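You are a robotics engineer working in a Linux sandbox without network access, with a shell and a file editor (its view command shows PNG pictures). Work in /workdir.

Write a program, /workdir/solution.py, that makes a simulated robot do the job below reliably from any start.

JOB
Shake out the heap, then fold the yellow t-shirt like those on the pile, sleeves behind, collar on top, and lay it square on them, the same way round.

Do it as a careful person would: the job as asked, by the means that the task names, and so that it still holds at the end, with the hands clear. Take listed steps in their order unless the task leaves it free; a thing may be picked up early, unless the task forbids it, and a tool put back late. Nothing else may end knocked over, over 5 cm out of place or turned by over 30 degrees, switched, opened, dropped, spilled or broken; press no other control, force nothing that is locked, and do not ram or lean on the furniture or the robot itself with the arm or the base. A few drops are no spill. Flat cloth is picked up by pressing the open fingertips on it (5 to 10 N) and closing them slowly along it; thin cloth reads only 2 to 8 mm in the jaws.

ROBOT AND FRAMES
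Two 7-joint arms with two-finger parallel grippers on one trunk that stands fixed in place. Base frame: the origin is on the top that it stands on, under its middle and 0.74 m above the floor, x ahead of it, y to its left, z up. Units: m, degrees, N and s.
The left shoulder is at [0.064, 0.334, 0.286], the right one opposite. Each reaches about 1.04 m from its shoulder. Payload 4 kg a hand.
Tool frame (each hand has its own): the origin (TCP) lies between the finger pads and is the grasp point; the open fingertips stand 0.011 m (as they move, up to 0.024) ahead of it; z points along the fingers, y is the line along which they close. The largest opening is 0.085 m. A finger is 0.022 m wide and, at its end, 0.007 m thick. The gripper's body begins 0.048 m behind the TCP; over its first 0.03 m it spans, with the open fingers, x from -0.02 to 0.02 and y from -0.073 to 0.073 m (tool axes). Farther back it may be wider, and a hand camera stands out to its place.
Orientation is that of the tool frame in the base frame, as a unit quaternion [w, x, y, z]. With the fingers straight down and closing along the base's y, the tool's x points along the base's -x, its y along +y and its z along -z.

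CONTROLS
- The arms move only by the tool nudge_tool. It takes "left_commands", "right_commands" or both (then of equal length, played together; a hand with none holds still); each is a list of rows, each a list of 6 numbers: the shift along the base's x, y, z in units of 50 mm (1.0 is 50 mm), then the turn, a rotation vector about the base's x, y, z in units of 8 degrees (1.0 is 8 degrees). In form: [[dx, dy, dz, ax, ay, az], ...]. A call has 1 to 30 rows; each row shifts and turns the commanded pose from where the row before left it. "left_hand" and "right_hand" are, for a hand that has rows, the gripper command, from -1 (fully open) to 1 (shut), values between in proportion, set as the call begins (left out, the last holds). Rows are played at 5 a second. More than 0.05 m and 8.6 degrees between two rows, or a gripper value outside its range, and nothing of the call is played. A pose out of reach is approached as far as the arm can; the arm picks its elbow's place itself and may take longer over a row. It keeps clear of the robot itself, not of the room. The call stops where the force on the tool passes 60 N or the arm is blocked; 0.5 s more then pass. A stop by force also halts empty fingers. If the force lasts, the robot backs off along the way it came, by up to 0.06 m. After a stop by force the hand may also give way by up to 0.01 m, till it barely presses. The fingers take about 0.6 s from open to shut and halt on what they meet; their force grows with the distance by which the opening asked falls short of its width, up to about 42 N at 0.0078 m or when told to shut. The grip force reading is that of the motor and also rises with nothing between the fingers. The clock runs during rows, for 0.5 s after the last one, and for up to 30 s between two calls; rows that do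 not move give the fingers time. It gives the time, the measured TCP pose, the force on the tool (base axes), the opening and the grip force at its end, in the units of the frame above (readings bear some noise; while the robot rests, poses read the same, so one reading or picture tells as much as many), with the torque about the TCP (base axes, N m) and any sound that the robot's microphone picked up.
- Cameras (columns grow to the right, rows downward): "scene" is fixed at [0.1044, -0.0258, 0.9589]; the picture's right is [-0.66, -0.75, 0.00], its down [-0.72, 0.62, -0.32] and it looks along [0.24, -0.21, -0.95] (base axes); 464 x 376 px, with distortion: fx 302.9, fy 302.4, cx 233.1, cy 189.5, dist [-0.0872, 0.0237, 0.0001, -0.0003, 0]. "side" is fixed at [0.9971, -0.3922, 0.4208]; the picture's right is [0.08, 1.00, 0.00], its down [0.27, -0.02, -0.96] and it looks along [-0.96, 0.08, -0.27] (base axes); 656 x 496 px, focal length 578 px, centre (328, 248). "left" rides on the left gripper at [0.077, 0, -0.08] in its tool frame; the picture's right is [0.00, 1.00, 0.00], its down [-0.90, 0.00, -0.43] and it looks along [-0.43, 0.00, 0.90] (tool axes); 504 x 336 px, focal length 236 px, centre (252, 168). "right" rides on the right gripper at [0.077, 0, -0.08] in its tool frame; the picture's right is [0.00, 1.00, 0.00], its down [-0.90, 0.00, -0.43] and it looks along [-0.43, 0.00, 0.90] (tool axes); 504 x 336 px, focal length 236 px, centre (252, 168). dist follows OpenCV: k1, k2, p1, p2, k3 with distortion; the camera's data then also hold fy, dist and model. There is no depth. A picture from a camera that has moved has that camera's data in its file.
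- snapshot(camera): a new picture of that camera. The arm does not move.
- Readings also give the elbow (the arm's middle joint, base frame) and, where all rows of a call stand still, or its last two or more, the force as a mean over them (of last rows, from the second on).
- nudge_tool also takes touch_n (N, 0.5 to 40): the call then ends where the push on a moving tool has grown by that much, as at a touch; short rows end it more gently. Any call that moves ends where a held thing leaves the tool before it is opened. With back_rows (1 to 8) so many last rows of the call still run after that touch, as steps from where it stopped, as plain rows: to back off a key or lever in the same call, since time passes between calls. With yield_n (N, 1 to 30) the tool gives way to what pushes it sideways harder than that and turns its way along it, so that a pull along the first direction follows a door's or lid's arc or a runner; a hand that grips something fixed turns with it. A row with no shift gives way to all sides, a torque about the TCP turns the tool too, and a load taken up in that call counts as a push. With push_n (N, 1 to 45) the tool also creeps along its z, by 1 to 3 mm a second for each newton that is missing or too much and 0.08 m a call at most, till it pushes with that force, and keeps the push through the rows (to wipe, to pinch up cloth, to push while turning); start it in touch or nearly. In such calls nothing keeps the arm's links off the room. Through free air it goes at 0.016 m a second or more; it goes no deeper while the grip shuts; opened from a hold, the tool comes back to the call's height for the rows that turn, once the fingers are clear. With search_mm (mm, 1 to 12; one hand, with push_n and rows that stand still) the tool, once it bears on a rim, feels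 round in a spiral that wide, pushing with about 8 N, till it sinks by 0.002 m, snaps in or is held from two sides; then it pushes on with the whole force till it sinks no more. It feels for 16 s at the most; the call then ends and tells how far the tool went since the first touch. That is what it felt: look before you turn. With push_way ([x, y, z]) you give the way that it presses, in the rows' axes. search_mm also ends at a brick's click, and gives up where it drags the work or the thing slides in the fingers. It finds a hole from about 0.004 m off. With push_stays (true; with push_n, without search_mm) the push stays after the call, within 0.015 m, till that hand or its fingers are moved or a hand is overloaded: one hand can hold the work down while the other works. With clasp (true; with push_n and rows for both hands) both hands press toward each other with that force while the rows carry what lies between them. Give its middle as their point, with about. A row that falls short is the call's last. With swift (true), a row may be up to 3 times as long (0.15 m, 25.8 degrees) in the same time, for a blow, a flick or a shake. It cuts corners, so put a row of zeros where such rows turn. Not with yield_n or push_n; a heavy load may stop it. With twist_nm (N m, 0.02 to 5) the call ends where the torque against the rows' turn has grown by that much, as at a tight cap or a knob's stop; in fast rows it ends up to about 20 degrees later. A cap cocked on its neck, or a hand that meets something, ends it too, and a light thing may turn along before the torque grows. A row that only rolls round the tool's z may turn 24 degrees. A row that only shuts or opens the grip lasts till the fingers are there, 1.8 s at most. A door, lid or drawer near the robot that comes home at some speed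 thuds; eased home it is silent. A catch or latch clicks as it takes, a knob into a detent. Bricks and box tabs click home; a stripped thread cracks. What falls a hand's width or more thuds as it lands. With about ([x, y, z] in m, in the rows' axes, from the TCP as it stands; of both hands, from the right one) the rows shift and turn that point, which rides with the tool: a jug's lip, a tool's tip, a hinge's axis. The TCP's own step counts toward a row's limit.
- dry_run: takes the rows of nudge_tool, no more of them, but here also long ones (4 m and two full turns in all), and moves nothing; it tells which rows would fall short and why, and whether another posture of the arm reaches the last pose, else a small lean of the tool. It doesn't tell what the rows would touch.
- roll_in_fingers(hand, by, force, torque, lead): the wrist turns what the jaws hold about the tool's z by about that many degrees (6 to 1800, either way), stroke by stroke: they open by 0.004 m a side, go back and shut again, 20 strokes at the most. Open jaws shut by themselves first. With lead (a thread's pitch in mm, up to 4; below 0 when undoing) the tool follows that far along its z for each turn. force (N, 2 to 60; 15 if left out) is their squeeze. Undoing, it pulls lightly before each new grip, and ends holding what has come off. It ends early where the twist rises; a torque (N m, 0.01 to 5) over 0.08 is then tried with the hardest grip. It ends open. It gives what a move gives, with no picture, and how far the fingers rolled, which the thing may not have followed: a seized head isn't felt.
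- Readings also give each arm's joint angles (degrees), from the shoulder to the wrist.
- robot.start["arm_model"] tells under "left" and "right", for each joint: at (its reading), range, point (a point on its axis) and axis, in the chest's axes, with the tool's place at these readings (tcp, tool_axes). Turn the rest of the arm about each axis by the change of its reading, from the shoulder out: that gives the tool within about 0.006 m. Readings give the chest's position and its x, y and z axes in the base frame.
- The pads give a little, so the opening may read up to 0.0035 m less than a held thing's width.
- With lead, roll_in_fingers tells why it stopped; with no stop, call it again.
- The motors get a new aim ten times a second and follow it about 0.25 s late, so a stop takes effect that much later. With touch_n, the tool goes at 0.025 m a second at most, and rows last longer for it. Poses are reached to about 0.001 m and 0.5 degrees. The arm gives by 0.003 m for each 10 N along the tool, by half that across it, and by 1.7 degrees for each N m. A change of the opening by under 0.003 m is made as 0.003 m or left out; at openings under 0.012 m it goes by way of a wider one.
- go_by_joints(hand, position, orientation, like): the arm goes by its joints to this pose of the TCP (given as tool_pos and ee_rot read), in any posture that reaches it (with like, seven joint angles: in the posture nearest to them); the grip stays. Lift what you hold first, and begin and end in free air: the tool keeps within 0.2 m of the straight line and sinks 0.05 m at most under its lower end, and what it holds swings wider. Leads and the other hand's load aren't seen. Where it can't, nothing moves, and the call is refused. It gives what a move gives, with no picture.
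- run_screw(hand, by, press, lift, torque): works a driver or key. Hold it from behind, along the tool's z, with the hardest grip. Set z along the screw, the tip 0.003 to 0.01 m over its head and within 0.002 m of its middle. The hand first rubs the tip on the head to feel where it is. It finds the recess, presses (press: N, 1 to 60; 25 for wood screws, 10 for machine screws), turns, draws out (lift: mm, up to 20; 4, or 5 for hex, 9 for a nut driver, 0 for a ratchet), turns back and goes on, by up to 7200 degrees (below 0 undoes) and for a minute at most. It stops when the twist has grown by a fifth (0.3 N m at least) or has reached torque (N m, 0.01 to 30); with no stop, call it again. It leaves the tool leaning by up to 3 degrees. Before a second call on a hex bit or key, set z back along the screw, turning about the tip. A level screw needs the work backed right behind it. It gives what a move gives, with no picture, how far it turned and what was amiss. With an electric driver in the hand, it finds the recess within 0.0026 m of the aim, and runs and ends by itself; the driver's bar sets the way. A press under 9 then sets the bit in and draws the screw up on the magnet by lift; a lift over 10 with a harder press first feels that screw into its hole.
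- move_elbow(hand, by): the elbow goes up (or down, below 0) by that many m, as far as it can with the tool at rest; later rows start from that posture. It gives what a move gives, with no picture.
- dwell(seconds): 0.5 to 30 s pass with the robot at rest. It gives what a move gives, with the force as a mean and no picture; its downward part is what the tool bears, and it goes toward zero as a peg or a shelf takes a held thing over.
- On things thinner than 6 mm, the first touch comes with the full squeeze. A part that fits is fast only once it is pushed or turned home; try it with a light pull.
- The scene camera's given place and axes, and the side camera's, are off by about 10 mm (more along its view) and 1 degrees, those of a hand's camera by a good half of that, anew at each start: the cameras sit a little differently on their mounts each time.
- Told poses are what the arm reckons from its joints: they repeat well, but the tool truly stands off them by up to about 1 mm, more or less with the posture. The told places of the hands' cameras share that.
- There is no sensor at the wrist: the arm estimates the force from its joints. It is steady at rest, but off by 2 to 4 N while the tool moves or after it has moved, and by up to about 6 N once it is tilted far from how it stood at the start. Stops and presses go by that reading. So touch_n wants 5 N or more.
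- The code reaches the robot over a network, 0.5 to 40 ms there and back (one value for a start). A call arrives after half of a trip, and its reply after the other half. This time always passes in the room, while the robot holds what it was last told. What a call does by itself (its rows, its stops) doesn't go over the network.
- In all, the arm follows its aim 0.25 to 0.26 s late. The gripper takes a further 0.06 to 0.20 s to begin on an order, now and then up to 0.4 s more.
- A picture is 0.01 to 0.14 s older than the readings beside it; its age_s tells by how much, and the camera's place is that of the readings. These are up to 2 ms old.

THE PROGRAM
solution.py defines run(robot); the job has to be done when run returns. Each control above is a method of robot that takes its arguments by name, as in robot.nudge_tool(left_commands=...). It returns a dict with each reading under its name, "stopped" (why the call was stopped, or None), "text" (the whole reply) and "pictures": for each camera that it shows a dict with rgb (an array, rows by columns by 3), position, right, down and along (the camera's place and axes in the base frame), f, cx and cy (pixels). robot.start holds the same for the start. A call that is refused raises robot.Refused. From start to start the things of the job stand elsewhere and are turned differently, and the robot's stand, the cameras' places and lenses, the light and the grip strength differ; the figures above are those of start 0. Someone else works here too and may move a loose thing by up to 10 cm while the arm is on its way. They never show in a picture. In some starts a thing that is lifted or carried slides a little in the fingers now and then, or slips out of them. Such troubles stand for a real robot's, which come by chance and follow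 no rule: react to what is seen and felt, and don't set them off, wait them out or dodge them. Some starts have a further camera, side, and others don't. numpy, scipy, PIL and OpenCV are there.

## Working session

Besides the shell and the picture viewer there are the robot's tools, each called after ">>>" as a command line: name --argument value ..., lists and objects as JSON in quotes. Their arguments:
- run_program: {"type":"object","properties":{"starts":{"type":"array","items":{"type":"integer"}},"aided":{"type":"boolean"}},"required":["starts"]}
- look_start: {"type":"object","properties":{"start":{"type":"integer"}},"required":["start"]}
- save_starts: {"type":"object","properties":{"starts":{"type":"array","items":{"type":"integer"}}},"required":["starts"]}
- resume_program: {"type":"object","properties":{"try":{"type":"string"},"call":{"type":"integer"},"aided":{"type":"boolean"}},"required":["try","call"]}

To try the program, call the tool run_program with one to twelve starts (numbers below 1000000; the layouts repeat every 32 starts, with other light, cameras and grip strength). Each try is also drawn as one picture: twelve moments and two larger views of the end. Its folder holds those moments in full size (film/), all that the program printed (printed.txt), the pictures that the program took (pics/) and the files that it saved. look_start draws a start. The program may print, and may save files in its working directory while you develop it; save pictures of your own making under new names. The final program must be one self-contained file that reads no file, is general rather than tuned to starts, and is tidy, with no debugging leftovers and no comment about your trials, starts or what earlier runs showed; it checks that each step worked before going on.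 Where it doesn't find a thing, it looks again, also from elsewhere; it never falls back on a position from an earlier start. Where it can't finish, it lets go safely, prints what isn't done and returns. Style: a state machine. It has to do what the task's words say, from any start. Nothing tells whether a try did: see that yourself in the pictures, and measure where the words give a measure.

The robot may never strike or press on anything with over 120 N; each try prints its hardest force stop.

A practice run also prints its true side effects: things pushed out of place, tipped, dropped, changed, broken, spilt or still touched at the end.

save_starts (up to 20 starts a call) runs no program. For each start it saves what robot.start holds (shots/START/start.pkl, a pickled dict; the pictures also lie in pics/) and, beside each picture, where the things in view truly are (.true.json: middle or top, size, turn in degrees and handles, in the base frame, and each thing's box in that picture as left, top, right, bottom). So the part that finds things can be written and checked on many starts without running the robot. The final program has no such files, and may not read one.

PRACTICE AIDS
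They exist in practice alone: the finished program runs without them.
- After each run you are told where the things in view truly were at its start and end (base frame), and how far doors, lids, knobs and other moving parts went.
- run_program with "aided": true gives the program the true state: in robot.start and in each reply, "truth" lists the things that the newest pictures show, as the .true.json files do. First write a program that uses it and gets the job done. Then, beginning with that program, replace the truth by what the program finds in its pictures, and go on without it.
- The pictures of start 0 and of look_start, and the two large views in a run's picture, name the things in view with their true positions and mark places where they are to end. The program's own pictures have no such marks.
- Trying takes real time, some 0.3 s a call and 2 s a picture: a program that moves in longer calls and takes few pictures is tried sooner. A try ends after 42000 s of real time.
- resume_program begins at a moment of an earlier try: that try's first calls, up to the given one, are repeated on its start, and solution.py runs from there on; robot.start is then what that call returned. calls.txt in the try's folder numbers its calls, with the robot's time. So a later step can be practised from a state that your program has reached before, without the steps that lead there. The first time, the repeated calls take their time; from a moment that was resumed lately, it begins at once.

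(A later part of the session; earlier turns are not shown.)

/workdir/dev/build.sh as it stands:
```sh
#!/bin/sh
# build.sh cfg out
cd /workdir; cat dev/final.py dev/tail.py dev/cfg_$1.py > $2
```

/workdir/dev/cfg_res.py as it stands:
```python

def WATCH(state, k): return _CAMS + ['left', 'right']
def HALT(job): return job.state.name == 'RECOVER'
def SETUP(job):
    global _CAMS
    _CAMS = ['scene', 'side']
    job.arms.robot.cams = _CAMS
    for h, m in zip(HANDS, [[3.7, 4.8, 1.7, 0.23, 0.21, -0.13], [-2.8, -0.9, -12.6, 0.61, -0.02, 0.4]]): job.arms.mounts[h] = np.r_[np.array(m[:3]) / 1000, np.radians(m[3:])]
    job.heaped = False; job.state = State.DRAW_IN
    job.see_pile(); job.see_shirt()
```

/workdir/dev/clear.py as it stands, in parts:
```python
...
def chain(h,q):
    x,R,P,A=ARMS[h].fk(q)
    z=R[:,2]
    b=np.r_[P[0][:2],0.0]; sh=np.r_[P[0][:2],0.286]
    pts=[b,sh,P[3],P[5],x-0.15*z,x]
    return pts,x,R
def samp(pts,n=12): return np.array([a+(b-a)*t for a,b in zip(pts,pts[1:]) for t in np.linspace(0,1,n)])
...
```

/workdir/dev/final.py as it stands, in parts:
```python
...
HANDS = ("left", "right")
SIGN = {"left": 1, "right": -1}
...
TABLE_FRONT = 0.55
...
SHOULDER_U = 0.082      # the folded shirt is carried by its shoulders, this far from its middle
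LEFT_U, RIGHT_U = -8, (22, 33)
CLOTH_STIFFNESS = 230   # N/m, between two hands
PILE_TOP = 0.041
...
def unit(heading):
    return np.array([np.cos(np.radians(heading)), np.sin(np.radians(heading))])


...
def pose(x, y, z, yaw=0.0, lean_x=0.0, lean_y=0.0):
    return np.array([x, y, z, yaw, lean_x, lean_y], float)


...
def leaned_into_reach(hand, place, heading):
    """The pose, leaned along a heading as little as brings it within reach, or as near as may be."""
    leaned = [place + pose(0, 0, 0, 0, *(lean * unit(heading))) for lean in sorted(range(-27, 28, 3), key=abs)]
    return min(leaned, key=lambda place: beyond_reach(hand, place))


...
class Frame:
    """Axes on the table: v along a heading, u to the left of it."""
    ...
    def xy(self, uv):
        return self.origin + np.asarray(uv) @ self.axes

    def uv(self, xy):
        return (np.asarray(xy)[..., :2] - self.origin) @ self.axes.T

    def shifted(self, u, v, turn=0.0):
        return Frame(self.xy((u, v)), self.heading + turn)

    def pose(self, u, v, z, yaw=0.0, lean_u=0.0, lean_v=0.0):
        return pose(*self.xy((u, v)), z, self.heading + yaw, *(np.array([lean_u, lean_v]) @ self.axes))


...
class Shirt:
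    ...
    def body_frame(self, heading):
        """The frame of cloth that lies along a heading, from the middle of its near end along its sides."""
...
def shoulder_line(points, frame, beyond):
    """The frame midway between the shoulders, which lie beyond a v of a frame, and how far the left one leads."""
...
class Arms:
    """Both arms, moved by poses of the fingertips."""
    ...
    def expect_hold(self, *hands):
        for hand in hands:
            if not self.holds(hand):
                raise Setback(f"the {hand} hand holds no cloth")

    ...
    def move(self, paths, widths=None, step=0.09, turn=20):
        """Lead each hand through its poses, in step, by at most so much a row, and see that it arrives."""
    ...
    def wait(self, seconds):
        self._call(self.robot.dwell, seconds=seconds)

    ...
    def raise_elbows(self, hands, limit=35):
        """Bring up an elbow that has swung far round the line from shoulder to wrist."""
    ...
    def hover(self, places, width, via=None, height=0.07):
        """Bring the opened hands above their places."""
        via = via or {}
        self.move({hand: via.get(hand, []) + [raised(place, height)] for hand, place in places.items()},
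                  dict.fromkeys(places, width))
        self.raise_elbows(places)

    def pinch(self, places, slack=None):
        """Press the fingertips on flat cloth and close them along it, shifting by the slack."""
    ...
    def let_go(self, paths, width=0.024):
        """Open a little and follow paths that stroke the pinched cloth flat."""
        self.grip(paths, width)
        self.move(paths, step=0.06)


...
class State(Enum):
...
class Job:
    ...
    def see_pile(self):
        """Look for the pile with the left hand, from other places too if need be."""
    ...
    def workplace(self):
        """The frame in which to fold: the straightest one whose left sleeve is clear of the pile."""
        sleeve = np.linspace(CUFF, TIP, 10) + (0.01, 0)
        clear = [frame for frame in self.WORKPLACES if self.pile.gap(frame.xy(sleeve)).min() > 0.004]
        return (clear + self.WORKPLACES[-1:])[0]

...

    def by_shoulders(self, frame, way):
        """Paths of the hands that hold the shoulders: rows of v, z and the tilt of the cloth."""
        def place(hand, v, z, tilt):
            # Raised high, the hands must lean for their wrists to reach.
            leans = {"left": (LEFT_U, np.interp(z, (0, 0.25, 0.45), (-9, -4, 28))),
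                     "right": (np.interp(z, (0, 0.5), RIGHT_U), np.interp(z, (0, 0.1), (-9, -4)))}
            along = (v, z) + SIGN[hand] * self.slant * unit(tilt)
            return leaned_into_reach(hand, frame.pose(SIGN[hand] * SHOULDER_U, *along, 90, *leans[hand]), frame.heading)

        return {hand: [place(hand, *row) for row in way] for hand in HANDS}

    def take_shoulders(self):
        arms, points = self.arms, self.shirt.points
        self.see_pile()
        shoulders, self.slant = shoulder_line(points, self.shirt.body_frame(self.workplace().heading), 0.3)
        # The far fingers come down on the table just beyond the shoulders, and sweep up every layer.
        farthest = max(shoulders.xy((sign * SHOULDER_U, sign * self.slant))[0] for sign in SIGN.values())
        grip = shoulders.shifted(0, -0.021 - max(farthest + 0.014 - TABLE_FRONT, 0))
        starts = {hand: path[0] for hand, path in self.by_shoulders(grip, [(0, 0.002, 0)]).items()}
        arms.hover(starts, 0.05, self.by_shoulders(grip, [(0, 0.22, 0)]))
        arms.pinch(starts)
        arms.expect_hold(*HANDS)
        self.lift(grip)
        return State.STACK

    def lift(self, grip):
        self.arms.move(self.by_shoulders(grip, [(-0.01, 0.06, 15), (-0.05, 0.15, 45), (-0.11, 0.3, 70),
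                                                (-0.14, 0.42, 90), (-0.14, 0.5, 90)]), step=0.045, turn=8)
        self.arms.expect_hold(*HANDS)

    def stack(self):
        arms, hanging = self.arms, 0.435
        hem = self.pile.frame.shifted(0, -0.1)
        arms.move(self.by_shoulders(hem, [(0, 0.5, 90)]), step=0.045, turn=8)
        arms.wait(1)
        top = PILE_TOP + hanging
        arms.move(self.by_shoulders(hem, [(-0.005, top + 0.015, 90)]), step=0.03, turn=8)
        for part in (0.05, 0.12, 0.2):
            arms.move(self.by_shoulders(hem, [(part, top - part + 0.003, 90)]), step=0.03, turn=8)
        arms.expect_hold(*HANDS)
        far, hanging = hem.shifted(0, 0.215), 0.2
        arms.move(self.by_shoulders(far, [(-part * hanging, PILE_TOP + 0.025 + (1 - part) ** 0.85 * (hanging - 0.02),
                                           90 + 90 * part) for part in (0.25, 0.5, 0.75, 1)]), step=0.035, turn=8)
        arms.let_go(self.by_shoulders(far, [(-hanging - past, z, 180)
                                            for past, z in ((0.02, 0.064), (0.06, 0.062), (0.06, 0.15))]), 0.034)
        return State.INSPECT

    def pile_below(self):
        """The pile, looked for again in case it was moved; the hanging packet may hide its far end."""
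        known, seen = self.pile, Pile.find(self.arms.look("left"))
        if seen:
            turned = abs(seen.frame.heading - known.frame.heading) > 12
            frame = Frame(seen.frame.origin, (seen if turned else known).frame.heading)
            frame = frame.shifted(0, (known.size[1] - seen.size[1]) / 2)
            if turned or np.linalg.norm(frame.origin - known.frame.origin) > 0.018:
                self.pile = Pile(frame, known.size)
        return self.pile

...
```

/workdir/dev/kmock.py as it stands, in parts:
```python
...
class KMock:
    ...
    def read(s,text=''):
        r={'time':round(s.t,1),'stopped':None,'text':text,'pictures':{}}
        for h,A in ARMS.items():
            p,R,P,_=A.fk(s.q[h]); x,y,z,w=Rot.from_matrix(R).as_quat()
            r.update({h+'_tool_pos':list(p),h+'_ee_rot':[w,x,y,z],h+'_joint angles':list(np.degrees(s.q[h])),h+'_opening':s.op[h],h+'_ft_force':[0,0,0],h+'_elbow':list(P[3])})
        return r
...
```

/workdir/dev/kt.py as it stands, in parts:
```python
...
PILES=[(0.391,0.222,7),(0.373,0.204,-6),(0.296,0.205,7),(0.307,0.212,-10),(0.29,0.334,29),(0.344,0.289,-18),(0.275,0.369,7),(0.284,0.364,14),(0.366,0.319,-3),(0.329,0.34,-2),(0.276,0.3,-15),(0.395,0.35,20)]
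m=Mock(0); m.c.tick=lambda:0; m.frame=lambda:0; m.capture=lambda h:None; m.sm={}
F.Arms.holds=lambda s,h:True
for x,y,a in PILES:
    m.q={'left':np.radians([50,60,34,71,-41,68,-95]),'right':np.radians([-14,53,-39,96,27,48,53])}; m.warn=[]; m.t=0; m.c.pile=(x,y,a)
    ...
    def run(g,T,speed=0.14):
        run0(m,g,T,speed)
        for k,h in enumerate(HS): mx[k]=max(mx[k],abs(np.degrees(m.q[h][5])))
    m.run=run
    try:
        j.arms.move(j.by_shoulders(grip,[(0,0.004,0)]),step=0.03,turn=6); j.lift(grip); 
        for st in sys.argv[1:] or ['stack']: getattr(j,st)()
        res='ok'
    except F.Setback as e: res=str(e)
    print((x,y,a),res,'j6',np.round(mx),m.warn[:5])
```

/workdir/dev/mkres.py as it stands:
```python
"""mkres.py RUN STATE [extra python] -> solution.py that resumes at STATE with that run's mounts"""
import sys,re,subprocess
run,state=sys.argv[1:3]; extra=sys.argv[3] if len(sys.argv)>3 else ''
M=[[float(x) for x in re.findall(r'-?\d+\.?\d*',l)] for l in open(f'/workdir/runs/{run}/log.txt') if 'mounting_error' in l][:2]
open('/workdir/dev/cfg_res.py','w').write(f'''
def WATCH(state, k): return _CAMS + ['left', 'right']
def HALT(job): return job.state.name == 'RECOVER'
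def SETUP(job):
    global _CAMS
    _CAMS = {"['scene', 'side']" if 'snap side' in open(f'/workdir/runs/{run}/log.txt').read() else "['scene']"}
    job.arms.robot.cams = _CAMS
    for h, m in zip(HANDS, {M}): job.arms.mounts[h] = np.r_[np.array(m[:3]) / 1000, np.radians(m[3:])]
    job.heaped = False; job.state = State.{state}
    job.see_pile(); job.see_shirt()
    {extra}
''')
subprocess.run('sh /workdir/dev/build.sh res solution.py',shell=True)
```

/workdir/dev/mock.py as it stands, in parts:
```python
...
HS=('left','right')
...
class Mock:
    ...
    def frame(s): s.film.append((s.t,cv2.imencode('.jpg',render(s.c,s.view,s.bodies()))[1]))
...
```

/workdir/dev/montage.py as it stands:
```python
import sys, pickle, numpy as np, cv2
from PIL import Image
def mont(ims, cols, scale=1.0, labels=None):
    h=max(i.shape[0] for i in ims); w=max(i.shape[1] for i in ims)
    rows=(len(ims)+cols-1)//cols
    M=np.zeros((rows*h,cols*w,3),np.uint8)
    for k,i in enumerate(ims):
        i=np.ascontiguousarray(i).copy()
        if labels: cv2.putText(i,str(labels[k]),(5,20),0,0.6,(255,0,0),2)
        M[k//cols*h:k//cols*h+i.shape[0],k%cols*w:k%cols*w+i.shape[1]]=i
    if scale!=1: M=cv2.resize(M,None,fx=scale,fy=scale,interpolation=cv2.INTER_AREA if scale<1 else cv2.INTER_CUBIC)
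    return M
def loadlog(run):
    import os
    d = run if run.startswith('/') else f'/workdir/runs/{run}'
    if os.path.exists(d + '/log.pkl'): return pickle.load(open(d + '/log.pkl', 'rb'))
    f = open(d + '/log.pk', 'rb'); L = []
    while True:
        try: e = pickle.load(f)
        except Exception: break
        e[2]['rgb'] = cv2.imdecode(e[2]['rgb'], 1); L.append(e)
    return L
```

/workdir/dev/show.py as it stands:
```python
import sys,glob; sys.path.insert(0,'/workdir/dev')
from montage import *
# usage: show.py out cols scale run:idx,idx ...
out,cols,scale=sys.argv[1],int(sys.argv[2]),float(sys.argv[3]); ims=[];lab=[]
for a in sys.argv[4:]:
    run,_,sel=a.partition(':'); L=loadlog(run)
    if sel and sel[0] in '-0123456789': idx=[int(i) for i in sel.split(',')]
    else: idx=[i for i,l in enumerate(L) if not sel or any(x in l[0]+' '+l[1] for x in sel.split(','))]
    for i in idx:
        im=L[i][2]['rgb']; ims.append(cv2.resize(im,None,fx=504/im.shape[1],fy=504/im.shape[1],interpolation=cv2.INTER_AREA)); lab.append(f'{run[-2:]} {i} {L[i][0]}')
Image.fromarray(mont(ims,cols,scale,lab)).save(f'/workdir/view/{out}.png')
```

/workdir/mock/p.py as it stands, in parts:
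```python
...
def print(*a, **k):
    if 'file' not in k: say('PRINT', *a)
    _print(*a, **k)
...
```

```bash
cd /workdir; python3 - <<'E'
s=open('dev/kt.py').read()
s=s.replace("    m.run=run\n","""        for k,h in enumerate(HS):
            pts,p,R=chain(h,m.q[h]); S=np.r_[samp(pts[1:]),[p+R@[0.085,0,-0.09]]]; d=np.hypot(S[:,0],S[:,1]).min(); pole[k]=min(pole[k],d)
        if os.environ.get('V') and T==0.5: print('  ',*['%s %s e%s %s'%(h[0],np.round(F.Arms(type('R',(),{'start':m.read()})).pose(h)*[100,100,100,1,1,1]).astype(int),np.round(chain(h,m.q[h])[0][2],2),np.round(np.degrees(m.q[h])).astype(int)) for h in HS])
    m.run=run; pole=[9,9]
""").replace("m.warn[:5])","'pole',np.round(pole,3),m.warn[:5])").replace("for x,y,a in PILES:","for x,y,a in (PILES if not os.environ.get('V') else [PILES[int(i)] for i in os.environ['V'].split(',')]):")
open('dev/kt.py','w').write(s)
E
V=1,6 python3 dev/kt.py
```

```text
   l [51 -4  0 86 -9 -7] e[0.3  0.06 0.5 ] [ 49  59  33  73 -43  66 -92] r [ 50 -20   0  86  -7  23] e[ 0.37 -0.5   0.51] [-28  58 -47  99  23  42  64]
   l [ 37  -3  50  86  27 -10] e[0.06 0.29 0.7 ] [ 106    5   51   70   13   82 -141] r [ 36 -19  50  86  -2  33] e[ 0.08 -0.46  0.69] [-76  19 -98  75 -12  97  63]
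   l [ 28  30  50  84  27 -11] e[0.13 0.6  0.6 ] [ 104  -42   12   93   39  113 -158] r [26 13 50 84 -1 33] e[ 0.03 -0.23  0.69] [ -78  -13 -110   69  -40   86   46]
   l [ 28  30  49  84  27 -11] e[0.13 0.61 0.59] [ 103  -43   11   96   38  112 -159] r [26 13 49 84 -1 33] e[ 0.02 -0.24  0.69] [ -76  -13 -109   71  -39   84   45]
   l [ 33  29  43  84  24 -11] e[0.17 0.62 0.57] [ 109  -48   24  104   43  104 -157] r [31 13 43 84 -1 32] e[ 0.04 -0.19  0.68] [ -88  -18 -112   77  -46   82   58]
   l [40 28 36 84 13 -9] e[0.24 0.61 0.55] [ 121  -52   47  102   47  101 -151] r [38 12 36 84 -1 30] e[ 0.09 -0.14  0.66] [-103  -27 -116   79  -53   82   71]
   l [48 28 28 84  0 -8] e[0.33 0.57 0.5 ] [ 136  -60   68   90   53  102 -143] r [46 11 28 84 -1 28] e[ 0.16 -0.09  0.62] [-116  -37 -121   77  -60   81   81]
   l [30 29  7 84 -8 -7] e[0.31 0.65 0.4 ] [ 127  -75   78  135   62   82 -166] r [28 13  7 84 -3 24] e[ 0.07 -0.04  0.59] [ -95  -44 -129  112  -78   52   98]
   l [30 29  7 84 -8 -7] e[0.31 0.65 0.4 ] [ 127  -75   78  135   62   82 -166] r [28 13  7 84 -3 24] e[ 0.07 -0.04  0.59] [ -95  -44 -129  112  -78   52   98]
   l [24 30 15 84 -7 -7] e[0.24 0.66 0.48] [ 118  -64   58  138   42   83 -167] r [22 14 15 84 -1 26] e[ 0.   -0.12  0.64] [ -80  -31 -122  115  -66   48   81]
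(0.373, 0.204, -6) ok j6 [113.  97.] pole [0.199 0.057] [(14.4, 'POLE right'), (15.1, 'POLE right'), (16.4, 'POLE right')]
   l [51 -4  0 86 -9 -7] e[0.3  0.06 0.5 ] [ 49  59  33  73 -43  66 -92] r [ 50 -20   0  86  -7  23] e[ 0.37 -0.5   0.51] [-28  58 -47  99  23  42  64]
   l [ 37  -3  50  86  27 -10] e[0.06 0.29 0.7 ] [ 106    5   51   70   13   82 -141] r [ 36 -19  50  86  -2  33] e[ 0.08 -0.46  0.69] [-76  19 -98  75 -12  97  63]
   l [17 44 50 97 29 -5] e[-0.12  0.61  0.54] [  56  -52    5   90   27  117 -131] r [19 28 50 97 -8 32] e[ 0.03 -0.11  0.64] [ -87  -31 -113   46  -60   97   44]
   l [16 44 49 97 29 -5] e[-0.13  0.61  0.54] [  56  -54    5   92   26  117 -132] r [18 27 49 97 -8 32] e[ 0.03 -0.11  0.64] [ -85  -31 -112   49  -60   95   44]
   l [22 44 43 97 25 -5] e[-0.1   0.64  0.52] [  62  -56   15  103   30  108 -133] r [24 28 43 97 -8 31] e[ 0.05 -0.08  0.63] [ -90  -35 -114   54  -62   92   53]
   l [28 45 36 97 14 -6] e[-0.02  0.66  0.54] [  75  -54   36  107   36  101 -132] r [30 29 36 97 -8 29] e[ 0.09 -0.05  0.6 ] [ -99  -42 -117   55  -65   90   61]
   l [36 46 28 97  2 -8] e[0.1  0.67 0.53] [  95  -55   63  103   43   98 -129] r [38 30 28 97 -7 27] e[ 0.16 -0.01  0.55] [-109  -51 -121   50  -70   88   66]
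   l [ 18  44   7  97 -10  -9] e[0.03 0.72 0.43] [  84  -71   78  143   56   82 -143] r [20 28  7 97 -9 23] e[0.   0.02 0.52] [ -83  -56 -124   90  -78   63   82]
   l [ 18  44   7  97 -10  -9] e[0.03 0.72 0.43] [  84  -71   78  143   56   82 -143] r [20 28  7 97 -9 23] e[0.   0.02 0.52] [ -83  -56 -124   90  -78   63   82]
   l [12 43 15 97 -5 -9] e[-0.11  0.66  0.48] [  62  -63   51  143   34   88 -131] r [14 27 15 97 -7 25] e[-0.05 -0.04  0.57] [ -72  -46 -118   93  -71   62   73]
(0.275, 0.369, 7) ok j6 [117.  97.] pole [0.199 0.008] [(15.2, 'POLE right'), (15.9, 'POLE right'), (17.2, 'ARMS 0.11 base grip'), (17.2, 'POLE right')]
```

```bash
cd /workdir; sed -i 's/^        arms.wait(1)$/        arms.raise_elbows(["right"])\n        arms.wait(1)/' dev/final.py; python3 dev/mkres.py 017_start12 DRAW_IN
```

```text
(no output)
```

>>> resume_program --try "017_start12" --call 190 --aided true

```text
start 12: the program ran to its end; ended at 235 s after 122 calls; force stops 0; side effects: none; picture: runs/019_start12/film.png
truly, at the start (base frame, m): yellow t-shirt middle [0.324, -0.142, 0.035], its own corners (two of the hem, then the upper outer ends) [[0.243, -0.137, 0.002], [0.319, -0.119, 0.001], [0.341, -0.24, 0.001], [0.263, -0.069, 0.003]], the middle of its top edge [0.415, -0.195, 0.002], 17% lying open; blue plug middle [0.345, -0.614, 0.006], turned 90.0 degrees; red plug middle [0.307, -0.626, 0.006], turned 90.0 degrees; yellow plug middle [0.269, -0.614, 0.006], turned 90.0 degrees; brown plug middle [0.231, -0.626, 0.006], turned 90.0 degrees; green plug middle [0.193, -0.602, 0.006], turned 90.0 degrees; folded blue t-shirt middle [0.391, 0.222, 0.031], turned 97.0 degrees; folded green t-shirt middle [0.378, 0.213, 0.01], turned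 94.0 degrees
truly, at the end (base frame, m): yellow t-shirt middle [0.352, 0.225, 0.056], its own corners (two of the hem, then the upper outer ends) [[0.289, 0.096, 0.002], [0.26, 0.238, 0.028], [0.346, 0.272, 0.051], [0.4, 0.197, 0.055]], the middle of its top edge [0.262, 0.207, 0.06], 26% lying open; folded blue t-shirt middle [0.391, 0.222, 0.031], turned 97.0 degrees; folded green t-shirt middle [0.378, 0.213, 0.01], turned 94.0 degrees
INSPECT: its edges are off those of the pile.
halted at RECOVER
```

```bash
cd /workdir; cat > dev/lg.sh <<'E'
#!/bin/sh
# lg.sh RUN STATE : compact log from STATE on
sed -n "/STATE $2/,\$p" /workdir/runs/$1/log.txt | awk '/^[0-9]+ snap/{last=$NF; next} /truth/{tr=$0; next} /pile \[/{next} /^      [lr] /{s=$0; sub(/^ +/,"",s); n=split(s,a,"]"); printf " | %s]%s]%s]", a[1],a[2],substr(a[3],1,8); if($1=="r") print ""; next} /^[0-9]+ /{printf "%s %s %s i%s", $1,substr($2,1,6),$3,last+1; next} {print}' | tr -d ',' | cut -c1-170
E
sh dev/lg.sh 019_start12 TAKE_SHOULDERS; python3 dev/show.py a 4 0.9 019_start12:53,57,60,61,64,66,68,70,72,74,75,73
```

```text
STATE TAKE_SHOULDERS t 196.7 face_up False span None grabs 0
   > rectangle ('[0.389 0.223] 6.4' array([0.201 0.221]))
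   > body_frame ('[0.052 -0.091] -2.1' [(-98 99) (-102 101) (-100 101) (-103 101) (-103 101) (-101 100) (-101 100) (-105 102) (-107 102) (-80 77)] 'print' 0)
   > end_of (np.float64(0.08) np.float64(0.47))
   > end_of (np.float64(-0.084) np.float64(0.4713))
   > shoulder_line ('[0.522 -0.11] -2.1' np.float64(-0.0006))
47 TAKE_S nudge i36 | l [0.504 -0.027 0.071] [88 -9 -8] 0.0504 ] | r [0.498 -0.191 0.071] [88 -8 22] 0.0504 ]
52 TAKE_S nudge i40 | l [0.504 -0.028 0.008] [88 -9 -8] 0.0504 ] | r [0.499 -0.191 0.01] [88 -8 22] 0.0504 ]
57 TAKE_S nudge i44 | l [0.503 -0.029 0.003] [88 -9 -8] 0.0504 ] | r [0.499 -0.189 0.005] [88 -7 22] 0.0508 ]
62 TAKE_S nudge i48 | l [0.502 -0.03 0.004] [88 -9 -8] 0.0048 ] | r [0.498 -0.188 0.007] [88 -8 22] 0.0041 ]
67 TAKE_S nudge i52 | l [0.364 -0.021 0.496] [88 28 -9] 0.0043 ] | r [0.358 -0.186 0.497] [88 -3 33] 0.002 []
STATE STACK t 211.5 face_up False span None grabs 0
72 STACK nudge i56 | l [0.281 0.293 0.498] [97 29 -5] 0.0043 ] | r [0.3 0.128 0.5] [96 -7 33] 0.002 []
77 STACK dwell i60 | l [0.281 0.292 0.5] [97 29 -5] 0.0043 ] | r [0.3 0.129 0.5] [96 -7 33] 0.002 []
78 STACK nudge i60 | l [0.275 0.292 0.49] [96 29 -4] 0.0043 ] | r [0.293 0.131 0.492] [97 -8 32] 0.002 []
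83 STACK nudge i64 | l [0.33 0.299 0.428] [96 25 -5] 0.0043 ] | r [0.348 0.135 0.43] [97 -8 31] 0.002 []
88 STACK nudge i68 | l [0.399 0.306 0.358] [96 14 -6] 0.0043 ] | r [0.418 0.144 0.359] [96 -7 29] 0.002 []
93 STACK nudge i72 | l [0.479 0.315 0.279] [97 2 -8] 0.0043 ] | r [0.497 0.152 0.28] [97 -7 28] 0.002 []
98 STACK nudge i76 | l [0.296 0.294 0.067] [96 -6 -9] 0.0043 ] | r [0.312 0.131 0.067] [97 -8 23] 0.002 []
103 STACK nudge i80 | l [0.296 0.294 0.067] [96 -7 -9] 0.0344 ] | r [0.312 0.132 0.066] [96 -8 22] 0.034 []
108 STACK nudge i84 | l [0.235 0.289 0.15] [96 -5 -9] 0.0344 ] | r [0.253 0.124 0.15] [97 -7 25] 0.034 []
STATE INSPECT t 227.4 face_up False span None grabs 0
113 INSPEC nudge i88 | l [0.369 0.222 0.336] [0 11 0] 0.0853 ] | r [0.38 -0.13 0.444] [0 5 0] 0.0853 ]
118 INSPEC elbow i92 | l [0.37 0.222 0.336] [0 11 0] 0.0853 ] | r [0.381 -0.13 0.444] [0 5 0] 0.0853 ]
119 INSPEC joints i92 | l [0.369 0.223 0.336] [0 11 0] 0.0853 ] | r [0.38 -0.13 0.444] [0 5 0] 0.0853 ]
PRINT INSPECT: its edges are off those of the pile.
STATE RECOVER t 234.9 face_up False span None grabs 0
PRINT halted at RECOVER
```

View /workdir/view/a.png

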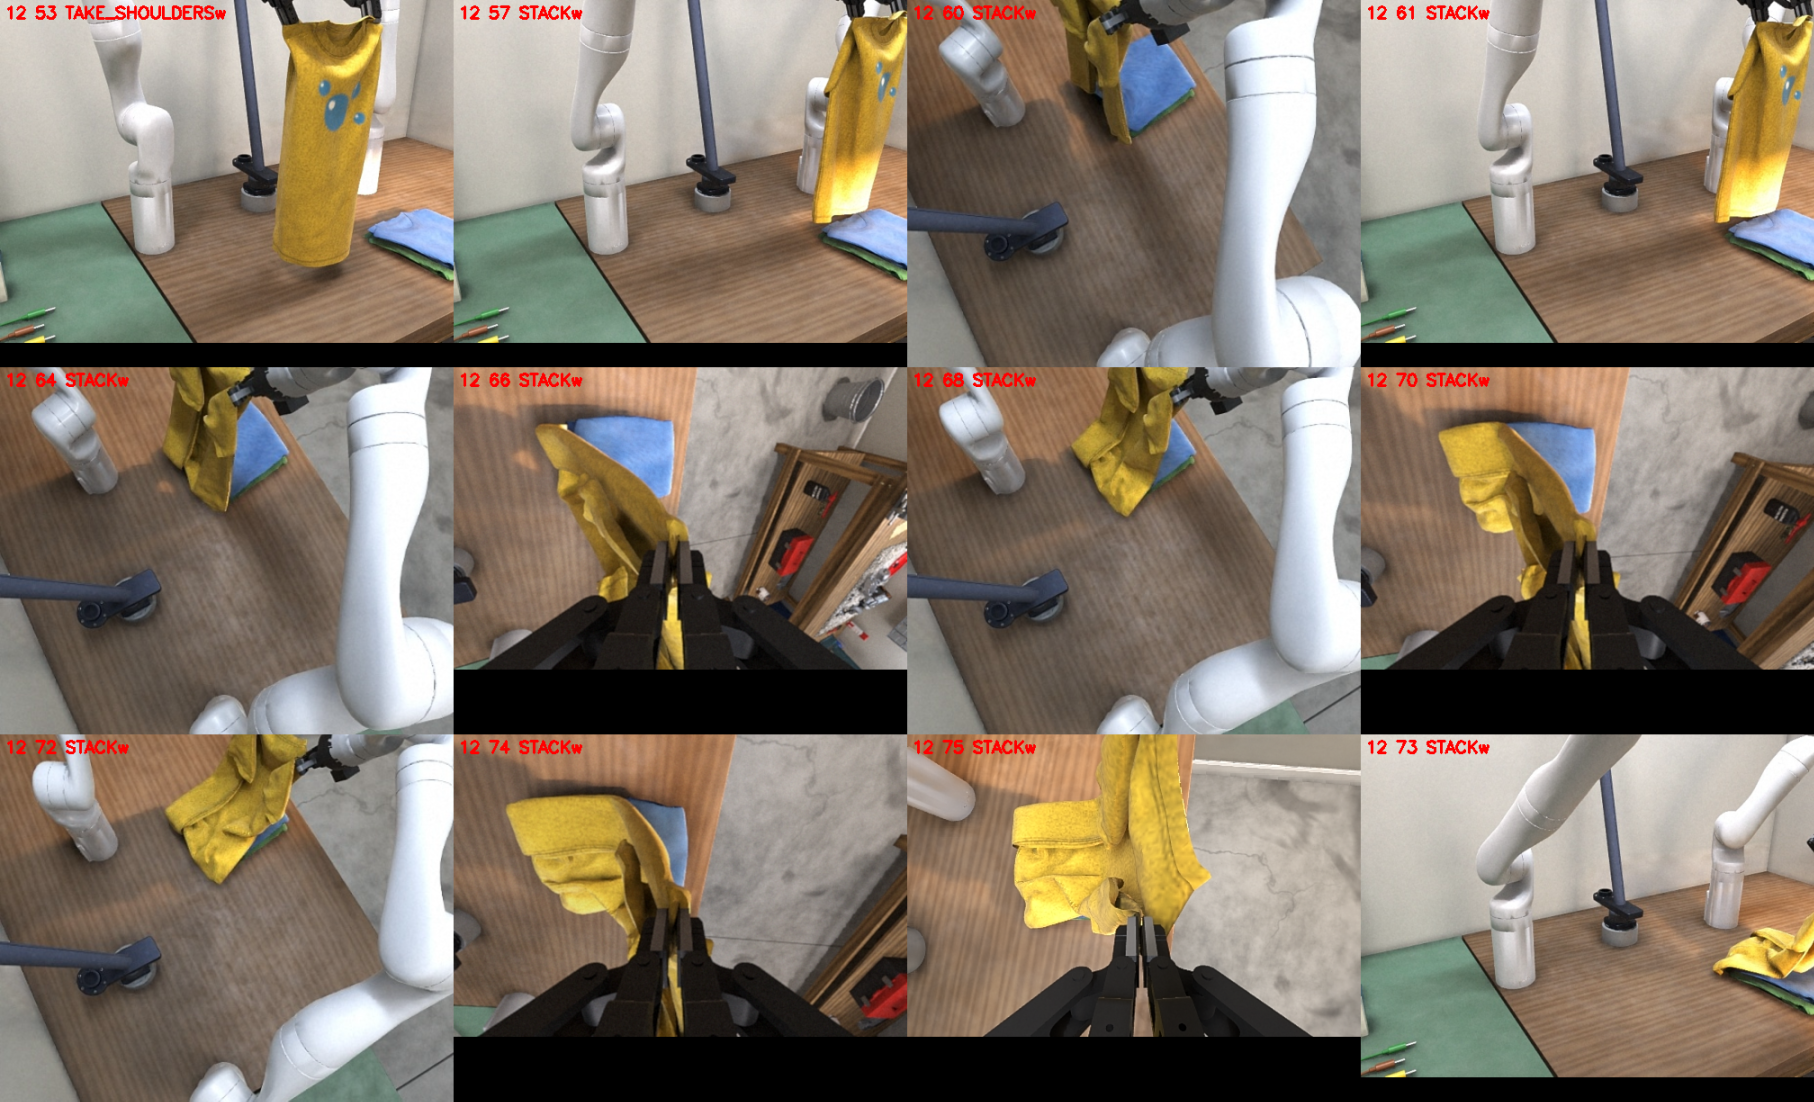

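```bash
cd /workdir; cat > dev/tr.py <<'E'
import sys; sys.path.insert(0,'/workdir/dev')
from montage import *
import final as F
run=sys.argv[1]; L=loadlog(run); lastt=None
t=[t for k in L for t in k[3] or [] if 'blue t' in t['name']][-1]; fr=F.Frame(t['centre'][:2],t['yaw']-90)
for i,l in enumerate(L):
    r=l[4]; t=[t for t in l[3] or [] if 'own_corners' in t]
    if not t or r['time']==lastt or not l[0].startswith(tuple(sys.argv[2].split(','))): continue
    lastt=r['time']; a=F.Arms(type('R',(),{'start':r})); P=np.array(t[0]['own_corners']+[t[0]['neck']])
    q=lambda p:'%4.0f %4.0f %3.0f'%(*(fr.uv(p)*1000),p[2]*1000)
    print('%3d %s'%(i,l[0][:5]),'L',q(a.pose('left')[:3]),'%3.1f'%(r['left_opening']*1000),'R',q(a.pose('right')[:3]),'%3.1f'%(r['right_opening']*1000),'| hem',q(P[0]),',',q(P[1]),'| tips',q(P[2]),',',q(P[3]),'| neck',q(P[4]))
E
python3 dev/tr.py 019_start12 TAKE_SH,STACK,INS; python3 dev/tr.py 018_start12 TAKE_SH,STACK,INS | tail -n 5;  python3 dev/show.py a 4 0.9 019_start12:47,51,55,52,46,50,54,56 018_start12:47,51,59,60
```

```text
 35 TAKE_ L    4  -23 337 85.3 R -349  -54 370 85.3 | hem -300 -371   8 , -236 -362  16 | tips -284   -1  16 , -350   -8   9 | neck -347   91   2
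 36 TAKE_ L -261   82  71 50.4 R -423   56  71 50.4 | hem -300 -371   8 , -236 -362  16 | tips -284   -1  16 , -350   -8   9 | neck -347   91   2
 40 TAKE_ L -262   81   8 50.4 R -423   57  10 50.4 | hem -300 -371   8 , -236 -362  16 | tips -284   -1  16 , -350   -8   9 | neck -347   91   2
 44 TAKE_ L -262   80   3 50.4 R -421   57   5 50.8 | hem -300 -371   8 , -236 -362  16 | tips -284   -1  16 , -350   -8   9 | neck -347   91   2
 48 TAKE_ L -264   80   4 4.8 R -420   56   7 4.1 | hem -302 -369  11 , -235 -360  17 | tips -286   15  17 , -351    2   9 | neck -344   90   7
 52 TAKE_ L -238  -56 496 4.3 R -401  -83 497 2.0 | hem -326 -176  66 , -279  -79  55 | tips -231  -88 385 , -332  -58 402 | neck -315  -42 499
 56 STACK L   83 -101 498 4.3 R  -82 -101 500 2.0 | hem -137 -110  62 ,   32 -134  59 | tips   93 -129 388 ,  -33 -117 398 | neck   10  -73 498
 60 STACK L   84 -107 490 4.3 R  -79 -108 492 2.0 | hem -129 -127  53 ,   39 -128  49 | tips   90 -139 379 ,  -29 -135 391 | neck   12  -79 486
 64 STACK L   84  -51 428 4.3 R  -81  -53 430 2.0 | hem -115 -109   1 ,   38 -123  35 | tips   88  -90 319 ,  -33  -87 328 | neck   10  -25 426
 68 STACK L   82   18 358 4.3 R  -81   17 359 2.0 | hem -113 -118   2 ,   36 -124  33 | tips   86  -23 252 ,  -33   -9 257 | neck    9   46 351
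 72 STACK L   82   99 279 4.3 R  -82   97 280 2.0 | hem -113 -118   2 ,   35 -128  34 | tips   82   45 179 ,  -41   60 177 | neck    9  126 271
 76 STACK L   83  -86  67 4.3 R  -80  -89  67 2.0 | hem -113 -117   2 ,   34 -128  34 | tips   52  -31  50 ,  -30    4  55 | neck    9  -66  75
 80 STACK L   83  -86  67 34.4 R  -80  -89  66 34.0 | hem -113 -117   2 ,   34 -128  33 | tips   52  -31  51 ,  -28    7  55 | neck    8  -66  80
 84 STACK L   85 -147 150 34.4 R  -80 -149 150 34.0 | hem -113 -117   2 ,   32 -128  28 | tips   55  -39  51 ,  -26    6  55 | neck    1 -130  60
 88 INSPE L    3  -21 336 85.3 R -348  -53 444 85.3 | hem -113 -117   2 ,   32 -128  28 | tips   55  -39  51 ,  -26    6  55 | neck    1 -130  60
 92 INSPE L    3  -21 336 85.3 R -348  -53 444 85.3 | hem -113 -117   2 ,   32 -128  28 | tips   55  -39  51 ,  -26    6  55 | neck    1 -130  60
 48 TAKE_ L -270   82   4 3.6 R -429   53   4 5.2 | hem -307 -364  10 , -238 -357  17 | tips -293   17  16 , -359    7  10 | neck -355   82  18
 52 TAKE_ L -243  -43 297 3.6 R -406  -74 296 5.2 | hem -312 -294  10 , -246 -285  16 | tips -237  -98 202 , -343  -65 234 | neck -331  -47 310
 56 TAKE_ L -231 -112 520 3.6 R -393 -143 519 5.2 | hem -296 -152  99 , -269 -160  81 | tips -219 -145 417 , -328 -135 458 | neck -319 -118 536
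 60 STACK L   33 -105 517 3.6 R -126 -107 520 5.2 | hem  -32 -108  99 ,   -8 -154  79 | tips   45 -137 416 ,  -78 -165 448 | neck  -53  -94 533
 64 STACK L   42 -104 517 3.6 R -104 -105 520 5.2 | hem  -15 -108  98 ,    5 -148  78 | tips   52 -138 415 ,  -51 -163 449 | neck  -36  -96 519
```

View /workdir/view/a.png

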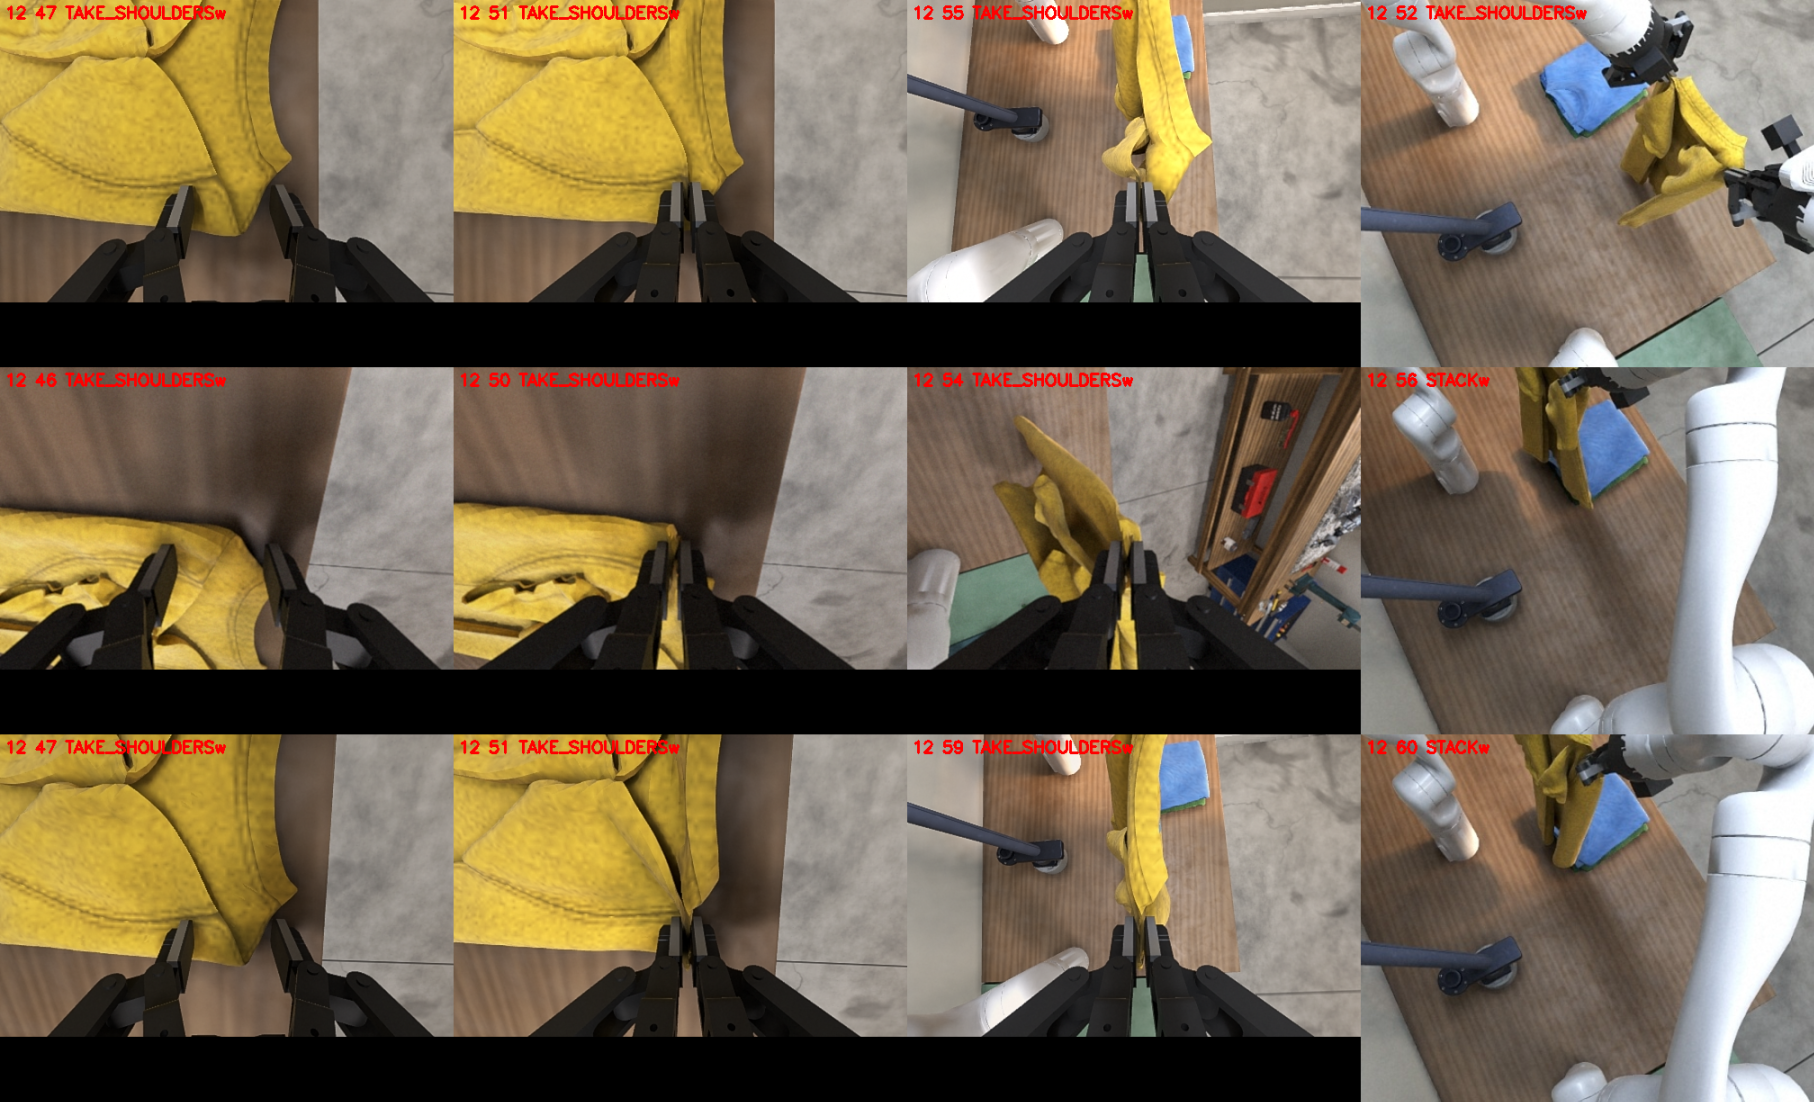

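```bash
cd /workdir; python3 - <<'E'
p='dev/final.py'; s=open(p).read()
a=s.index("    def by_shoulders(self"); b=s.index("    def pile_below(self):")
new='''    def by_shoulders(self, frame, way):
        """Paths of the hands that hold the shoulders: rows of v, z and the tilt of the cloth, which lies
        face down at 0 and face up at 180. The jaws keep in line with the slope of the shoulders."""
        def place(hand, v, z, tilt):
            sign, (flat, upright) = SIGN[hand], unit(tilt)
            turn, lean_u = sign * SHOULDER_SLOPE[hand] * np.array([flat, -upright])
            if tilt == 0:
                lean_u, lean_v = -9 * unit(turn)[::-1]
            elif hand == "left":
                lean_v = np.interp(z, (0.25, 0.45), (-4, 28))
            else:
                lean_v, lean_u = -4, max(lean_u, -16 * flat)
            along = (v, z) + sign * self.slant * unit(tilt)
            return leaned_into_reach(hand, frame.pose(sign * SHOULDER_U, *along, 90 + turn, lean_u, lean_v),
                                     frame.heading + 90 * (hand == "right"))

        return {hand: [place(hand, *row) for row in way] for hand in HANDS}

    def take_shoulders(self):
        arms, points = self.arms, self.shirt.points
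        self.see_pile()
        shoulders, self.slant = shoulder_line(points, self.shirt.body_frame(self.workplace().heading), 0.3)
        # The far fingers come down on the table just beyond the shoulders, and sweep up every layer.
        farthest = max(shoulders.xy((sign * SHOULDER_U, sign * self.slant))[0] for sign in SIGN.values())
        grip = shoulders.shifted(0, -0.026 - max(farthest + 0.014 - TABLE_FRONT, 0))
        starts = {hand: path[0] for hand, path in self.by_shoulders(grip, [(0, 0.002, 0)]).items()}
        arms.hover(starts, 0.05, self.by_shoulders(grip, [(0, 0.22, 30)]))
        arms.pinch(starts)
        arms.expect_hold(*HANDS)
        self.lift(grip)
        return State.STACK

    def lift(self, grip):
        self.arms.move(self.by_shoulders(grip, [(-0.01, 0.06, 35), (-0.05, 0.15, 60)]), step=0.045, turn=8)
        self.arms.move(self.by_shoulders(grip, [(-0.11, 0.3, 80), (-0.14, 0.42, 90), (-0.14, 0.51, 90)]),
                       step=0.045, turn=8)
        self.arms.expect_hold(*HANDS)

    def stack(self):
        arms, hanging = self.arms, 0.435
        hem = self.pile.frame.shifted(0, -0.085)
        arms.move(self.by_shoulders(hem, [(0, 0.51, 90)]), step=0.045, turn=8)
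        arms.raise_elbows(["right"])
        arms.wait(1)
        top = PILE_TOP + hanging
        arms.move(self.by_shoulders(hem, [(-0.005, top + 0.015, 90)]), step=0.03, turn=8)
        for part in (0.05, 0.2):
            arms.move(self.by_shoulders(hem, [(part, top - part + 0.003, 90)]), step=0.03, turn=8)
        arms.expect_hold(*HANDS)
        far, hanging = hem.shifted(0, 0.205), 0.2
        arms.move(self.by_shoulders(far, [(-part * hanging, PILE_TOP + 0.025 + (1 - part) ** 0.85 * (hanging - 0.02),
                                           90 + 80 * part) for part in (0.25, 0.5, 0.75, 1)]), step=0.035, turn=8)
        arms.let_go(self.by_shoulders(far, [(-hanging - past, z, 170)
                                            for past, z in ((0.02, 0.064), (0.06, 0.062), (0.06, 0.15))]), 0.034)
        return State.INSPECT

'''
s=s[:a]+new+s[b:]
s=s.replace("LEFT_U, RIGHT_U = -8, (22, 33)\n",'SHOULDER_SLOPE = {"left": 18, "right": 24}\n')
open(p,'w').write(s)
E
python3 dev/kt.py; V=6 python3 dev/kt.py
```

```text
(0.391, 0.222, 7) ok j6 [101. 105.] pole [0.224 0.234] []
(0.373, 0.204, -6) ok j6 [100. 105.] pole [0.224 0.195] []
(0.296, 0.205, 7) ok j6 [109. 105.] pole [0.224 0.194] []
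(0.307, 0.212, -10) ok j6 [107. 105.] pole [0.224 0.123] []
(0.29, 0.334, 29) ok j6 [116. 105.] pole [0.224 0.178] [(18.6, 'OWNBASE left'), (18.6, 'SHORT left 0.01')]
(0.344, 0.289, -18) ok j6 [112. 105.] pole [0.224 0.134] []
(0.275, 0.369, 7) ok j6 [117. 105.] pole [0.224 0.133] []
(0.284, 0.364, 14) ok j6 [117. 105.] pole [0.224 0.151] []
(0.366, 0.319, -3) ok j6 [112. 105.] pole [0.224 0.171] []
(0.329, 0.34, -2) ok j6 [117. 105.] pole [0.224 0.151] []
(0.276, 0.3, -15) ok j6 [117. 105.] pole [0.224 0.076] [(8.2, 'POLE right'), (18.6, 'ARMS 0.10 base grip'), (18.6, 'POLE right')]
(0.395, 0.35, 20) ok j6 [110. 105.] pole [0.224 0.193] []
   l [ 51  -4   0 104  -9  -2] e[0.29 0.04 0.48] [  53   61   39   69  -43   70 -114] r [ 50 -20   0  62  -8   4] e[ 0.38 -0.37  0.56] [ -6  50 -30  96  22  47  30]
   l [ 46  -3  15  95  -5 -15] e[0.21 0.12 0.62] [ 55  38  38  88 -43  66 -99] r [ 45 -20  15  74  -3  21] e[ 0.25 -0.47  0.63] [-35  35 -55 107   9  48  54]
   l [ 37  -3  51  86  27 -20] e[0.07 0.35 0.71] [  98   -3   39   77   14   74 -145] r [ 36 -19  51  86  -2  24] e[ 0.09 -0.41  0.7 ] [-62  12 -83  67 -12 105  63]
   l [ 18  44  51  97  30 -14] e[-0.08  0.65  0.52] [  65  -56    8   87   27  117 -137] r [20 28 51 97 -8 32] e[ 0.22 -0.18  0.64] [ 45  33 -58  41  20  85  11]
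   l [ 18  44  49  97  30 -14] e[-0.09  0.66  0.51] [  64  -59    7   91   26  116 -138] r [20 28 49 97 -8 29] e[ 0.13 -0.16  0.66] [ 70  26   4  42 -20  87  27]
   l [ 23  45  43  97  27 -15] e[-0.06  0.68  0.48] [  71  -63   16  101   31  109 -139] r [25 28 43 97 -7 23] e[ 0.16 -0.12  0.64] [ 66  34   5  38 -19  90  31]
   l [ 38  46  28  97   3 -18] e[0.13 0.71 0.44] [  99  -69   56   98   46  106 -134] r [40 30 28 97 -7 23] e[ 0.25 -0.08  0.57] [ 54  48   4  39 -23  79  47]
   l [ 19  44   7  79 -13  -5] e[0.11 0.74 0.35] [  96  -83   68  143   54   99 -143] r [ 21  28   7 121  -6  15] e[ 0.16 -0.05  0.58] [ 71  46   0  82 -16  41  61]
   l [ 19  44   7  79 -13  -5] e[0.11 0.74 0.35] [  96  -83   68  143   54   99 -143] r [ 21  28   7 121  -6  15] e[ 0.16 -0.05  0.58] [ 71  46   0  82 -16  41  61]
   l [ 13  43  15  79 -10  -4] e[0.01 0.72 0.43] [  82  -70   45  143   32   99 -137] r [ 15  27  15 121  -6  15] e[ 0.12 -0.08  0.62] [ 78  37   3  82 -14  48  53]
(0.275, 0.369, 7) ok j6 [117. 105.] pole [0.224 0.133] []
```

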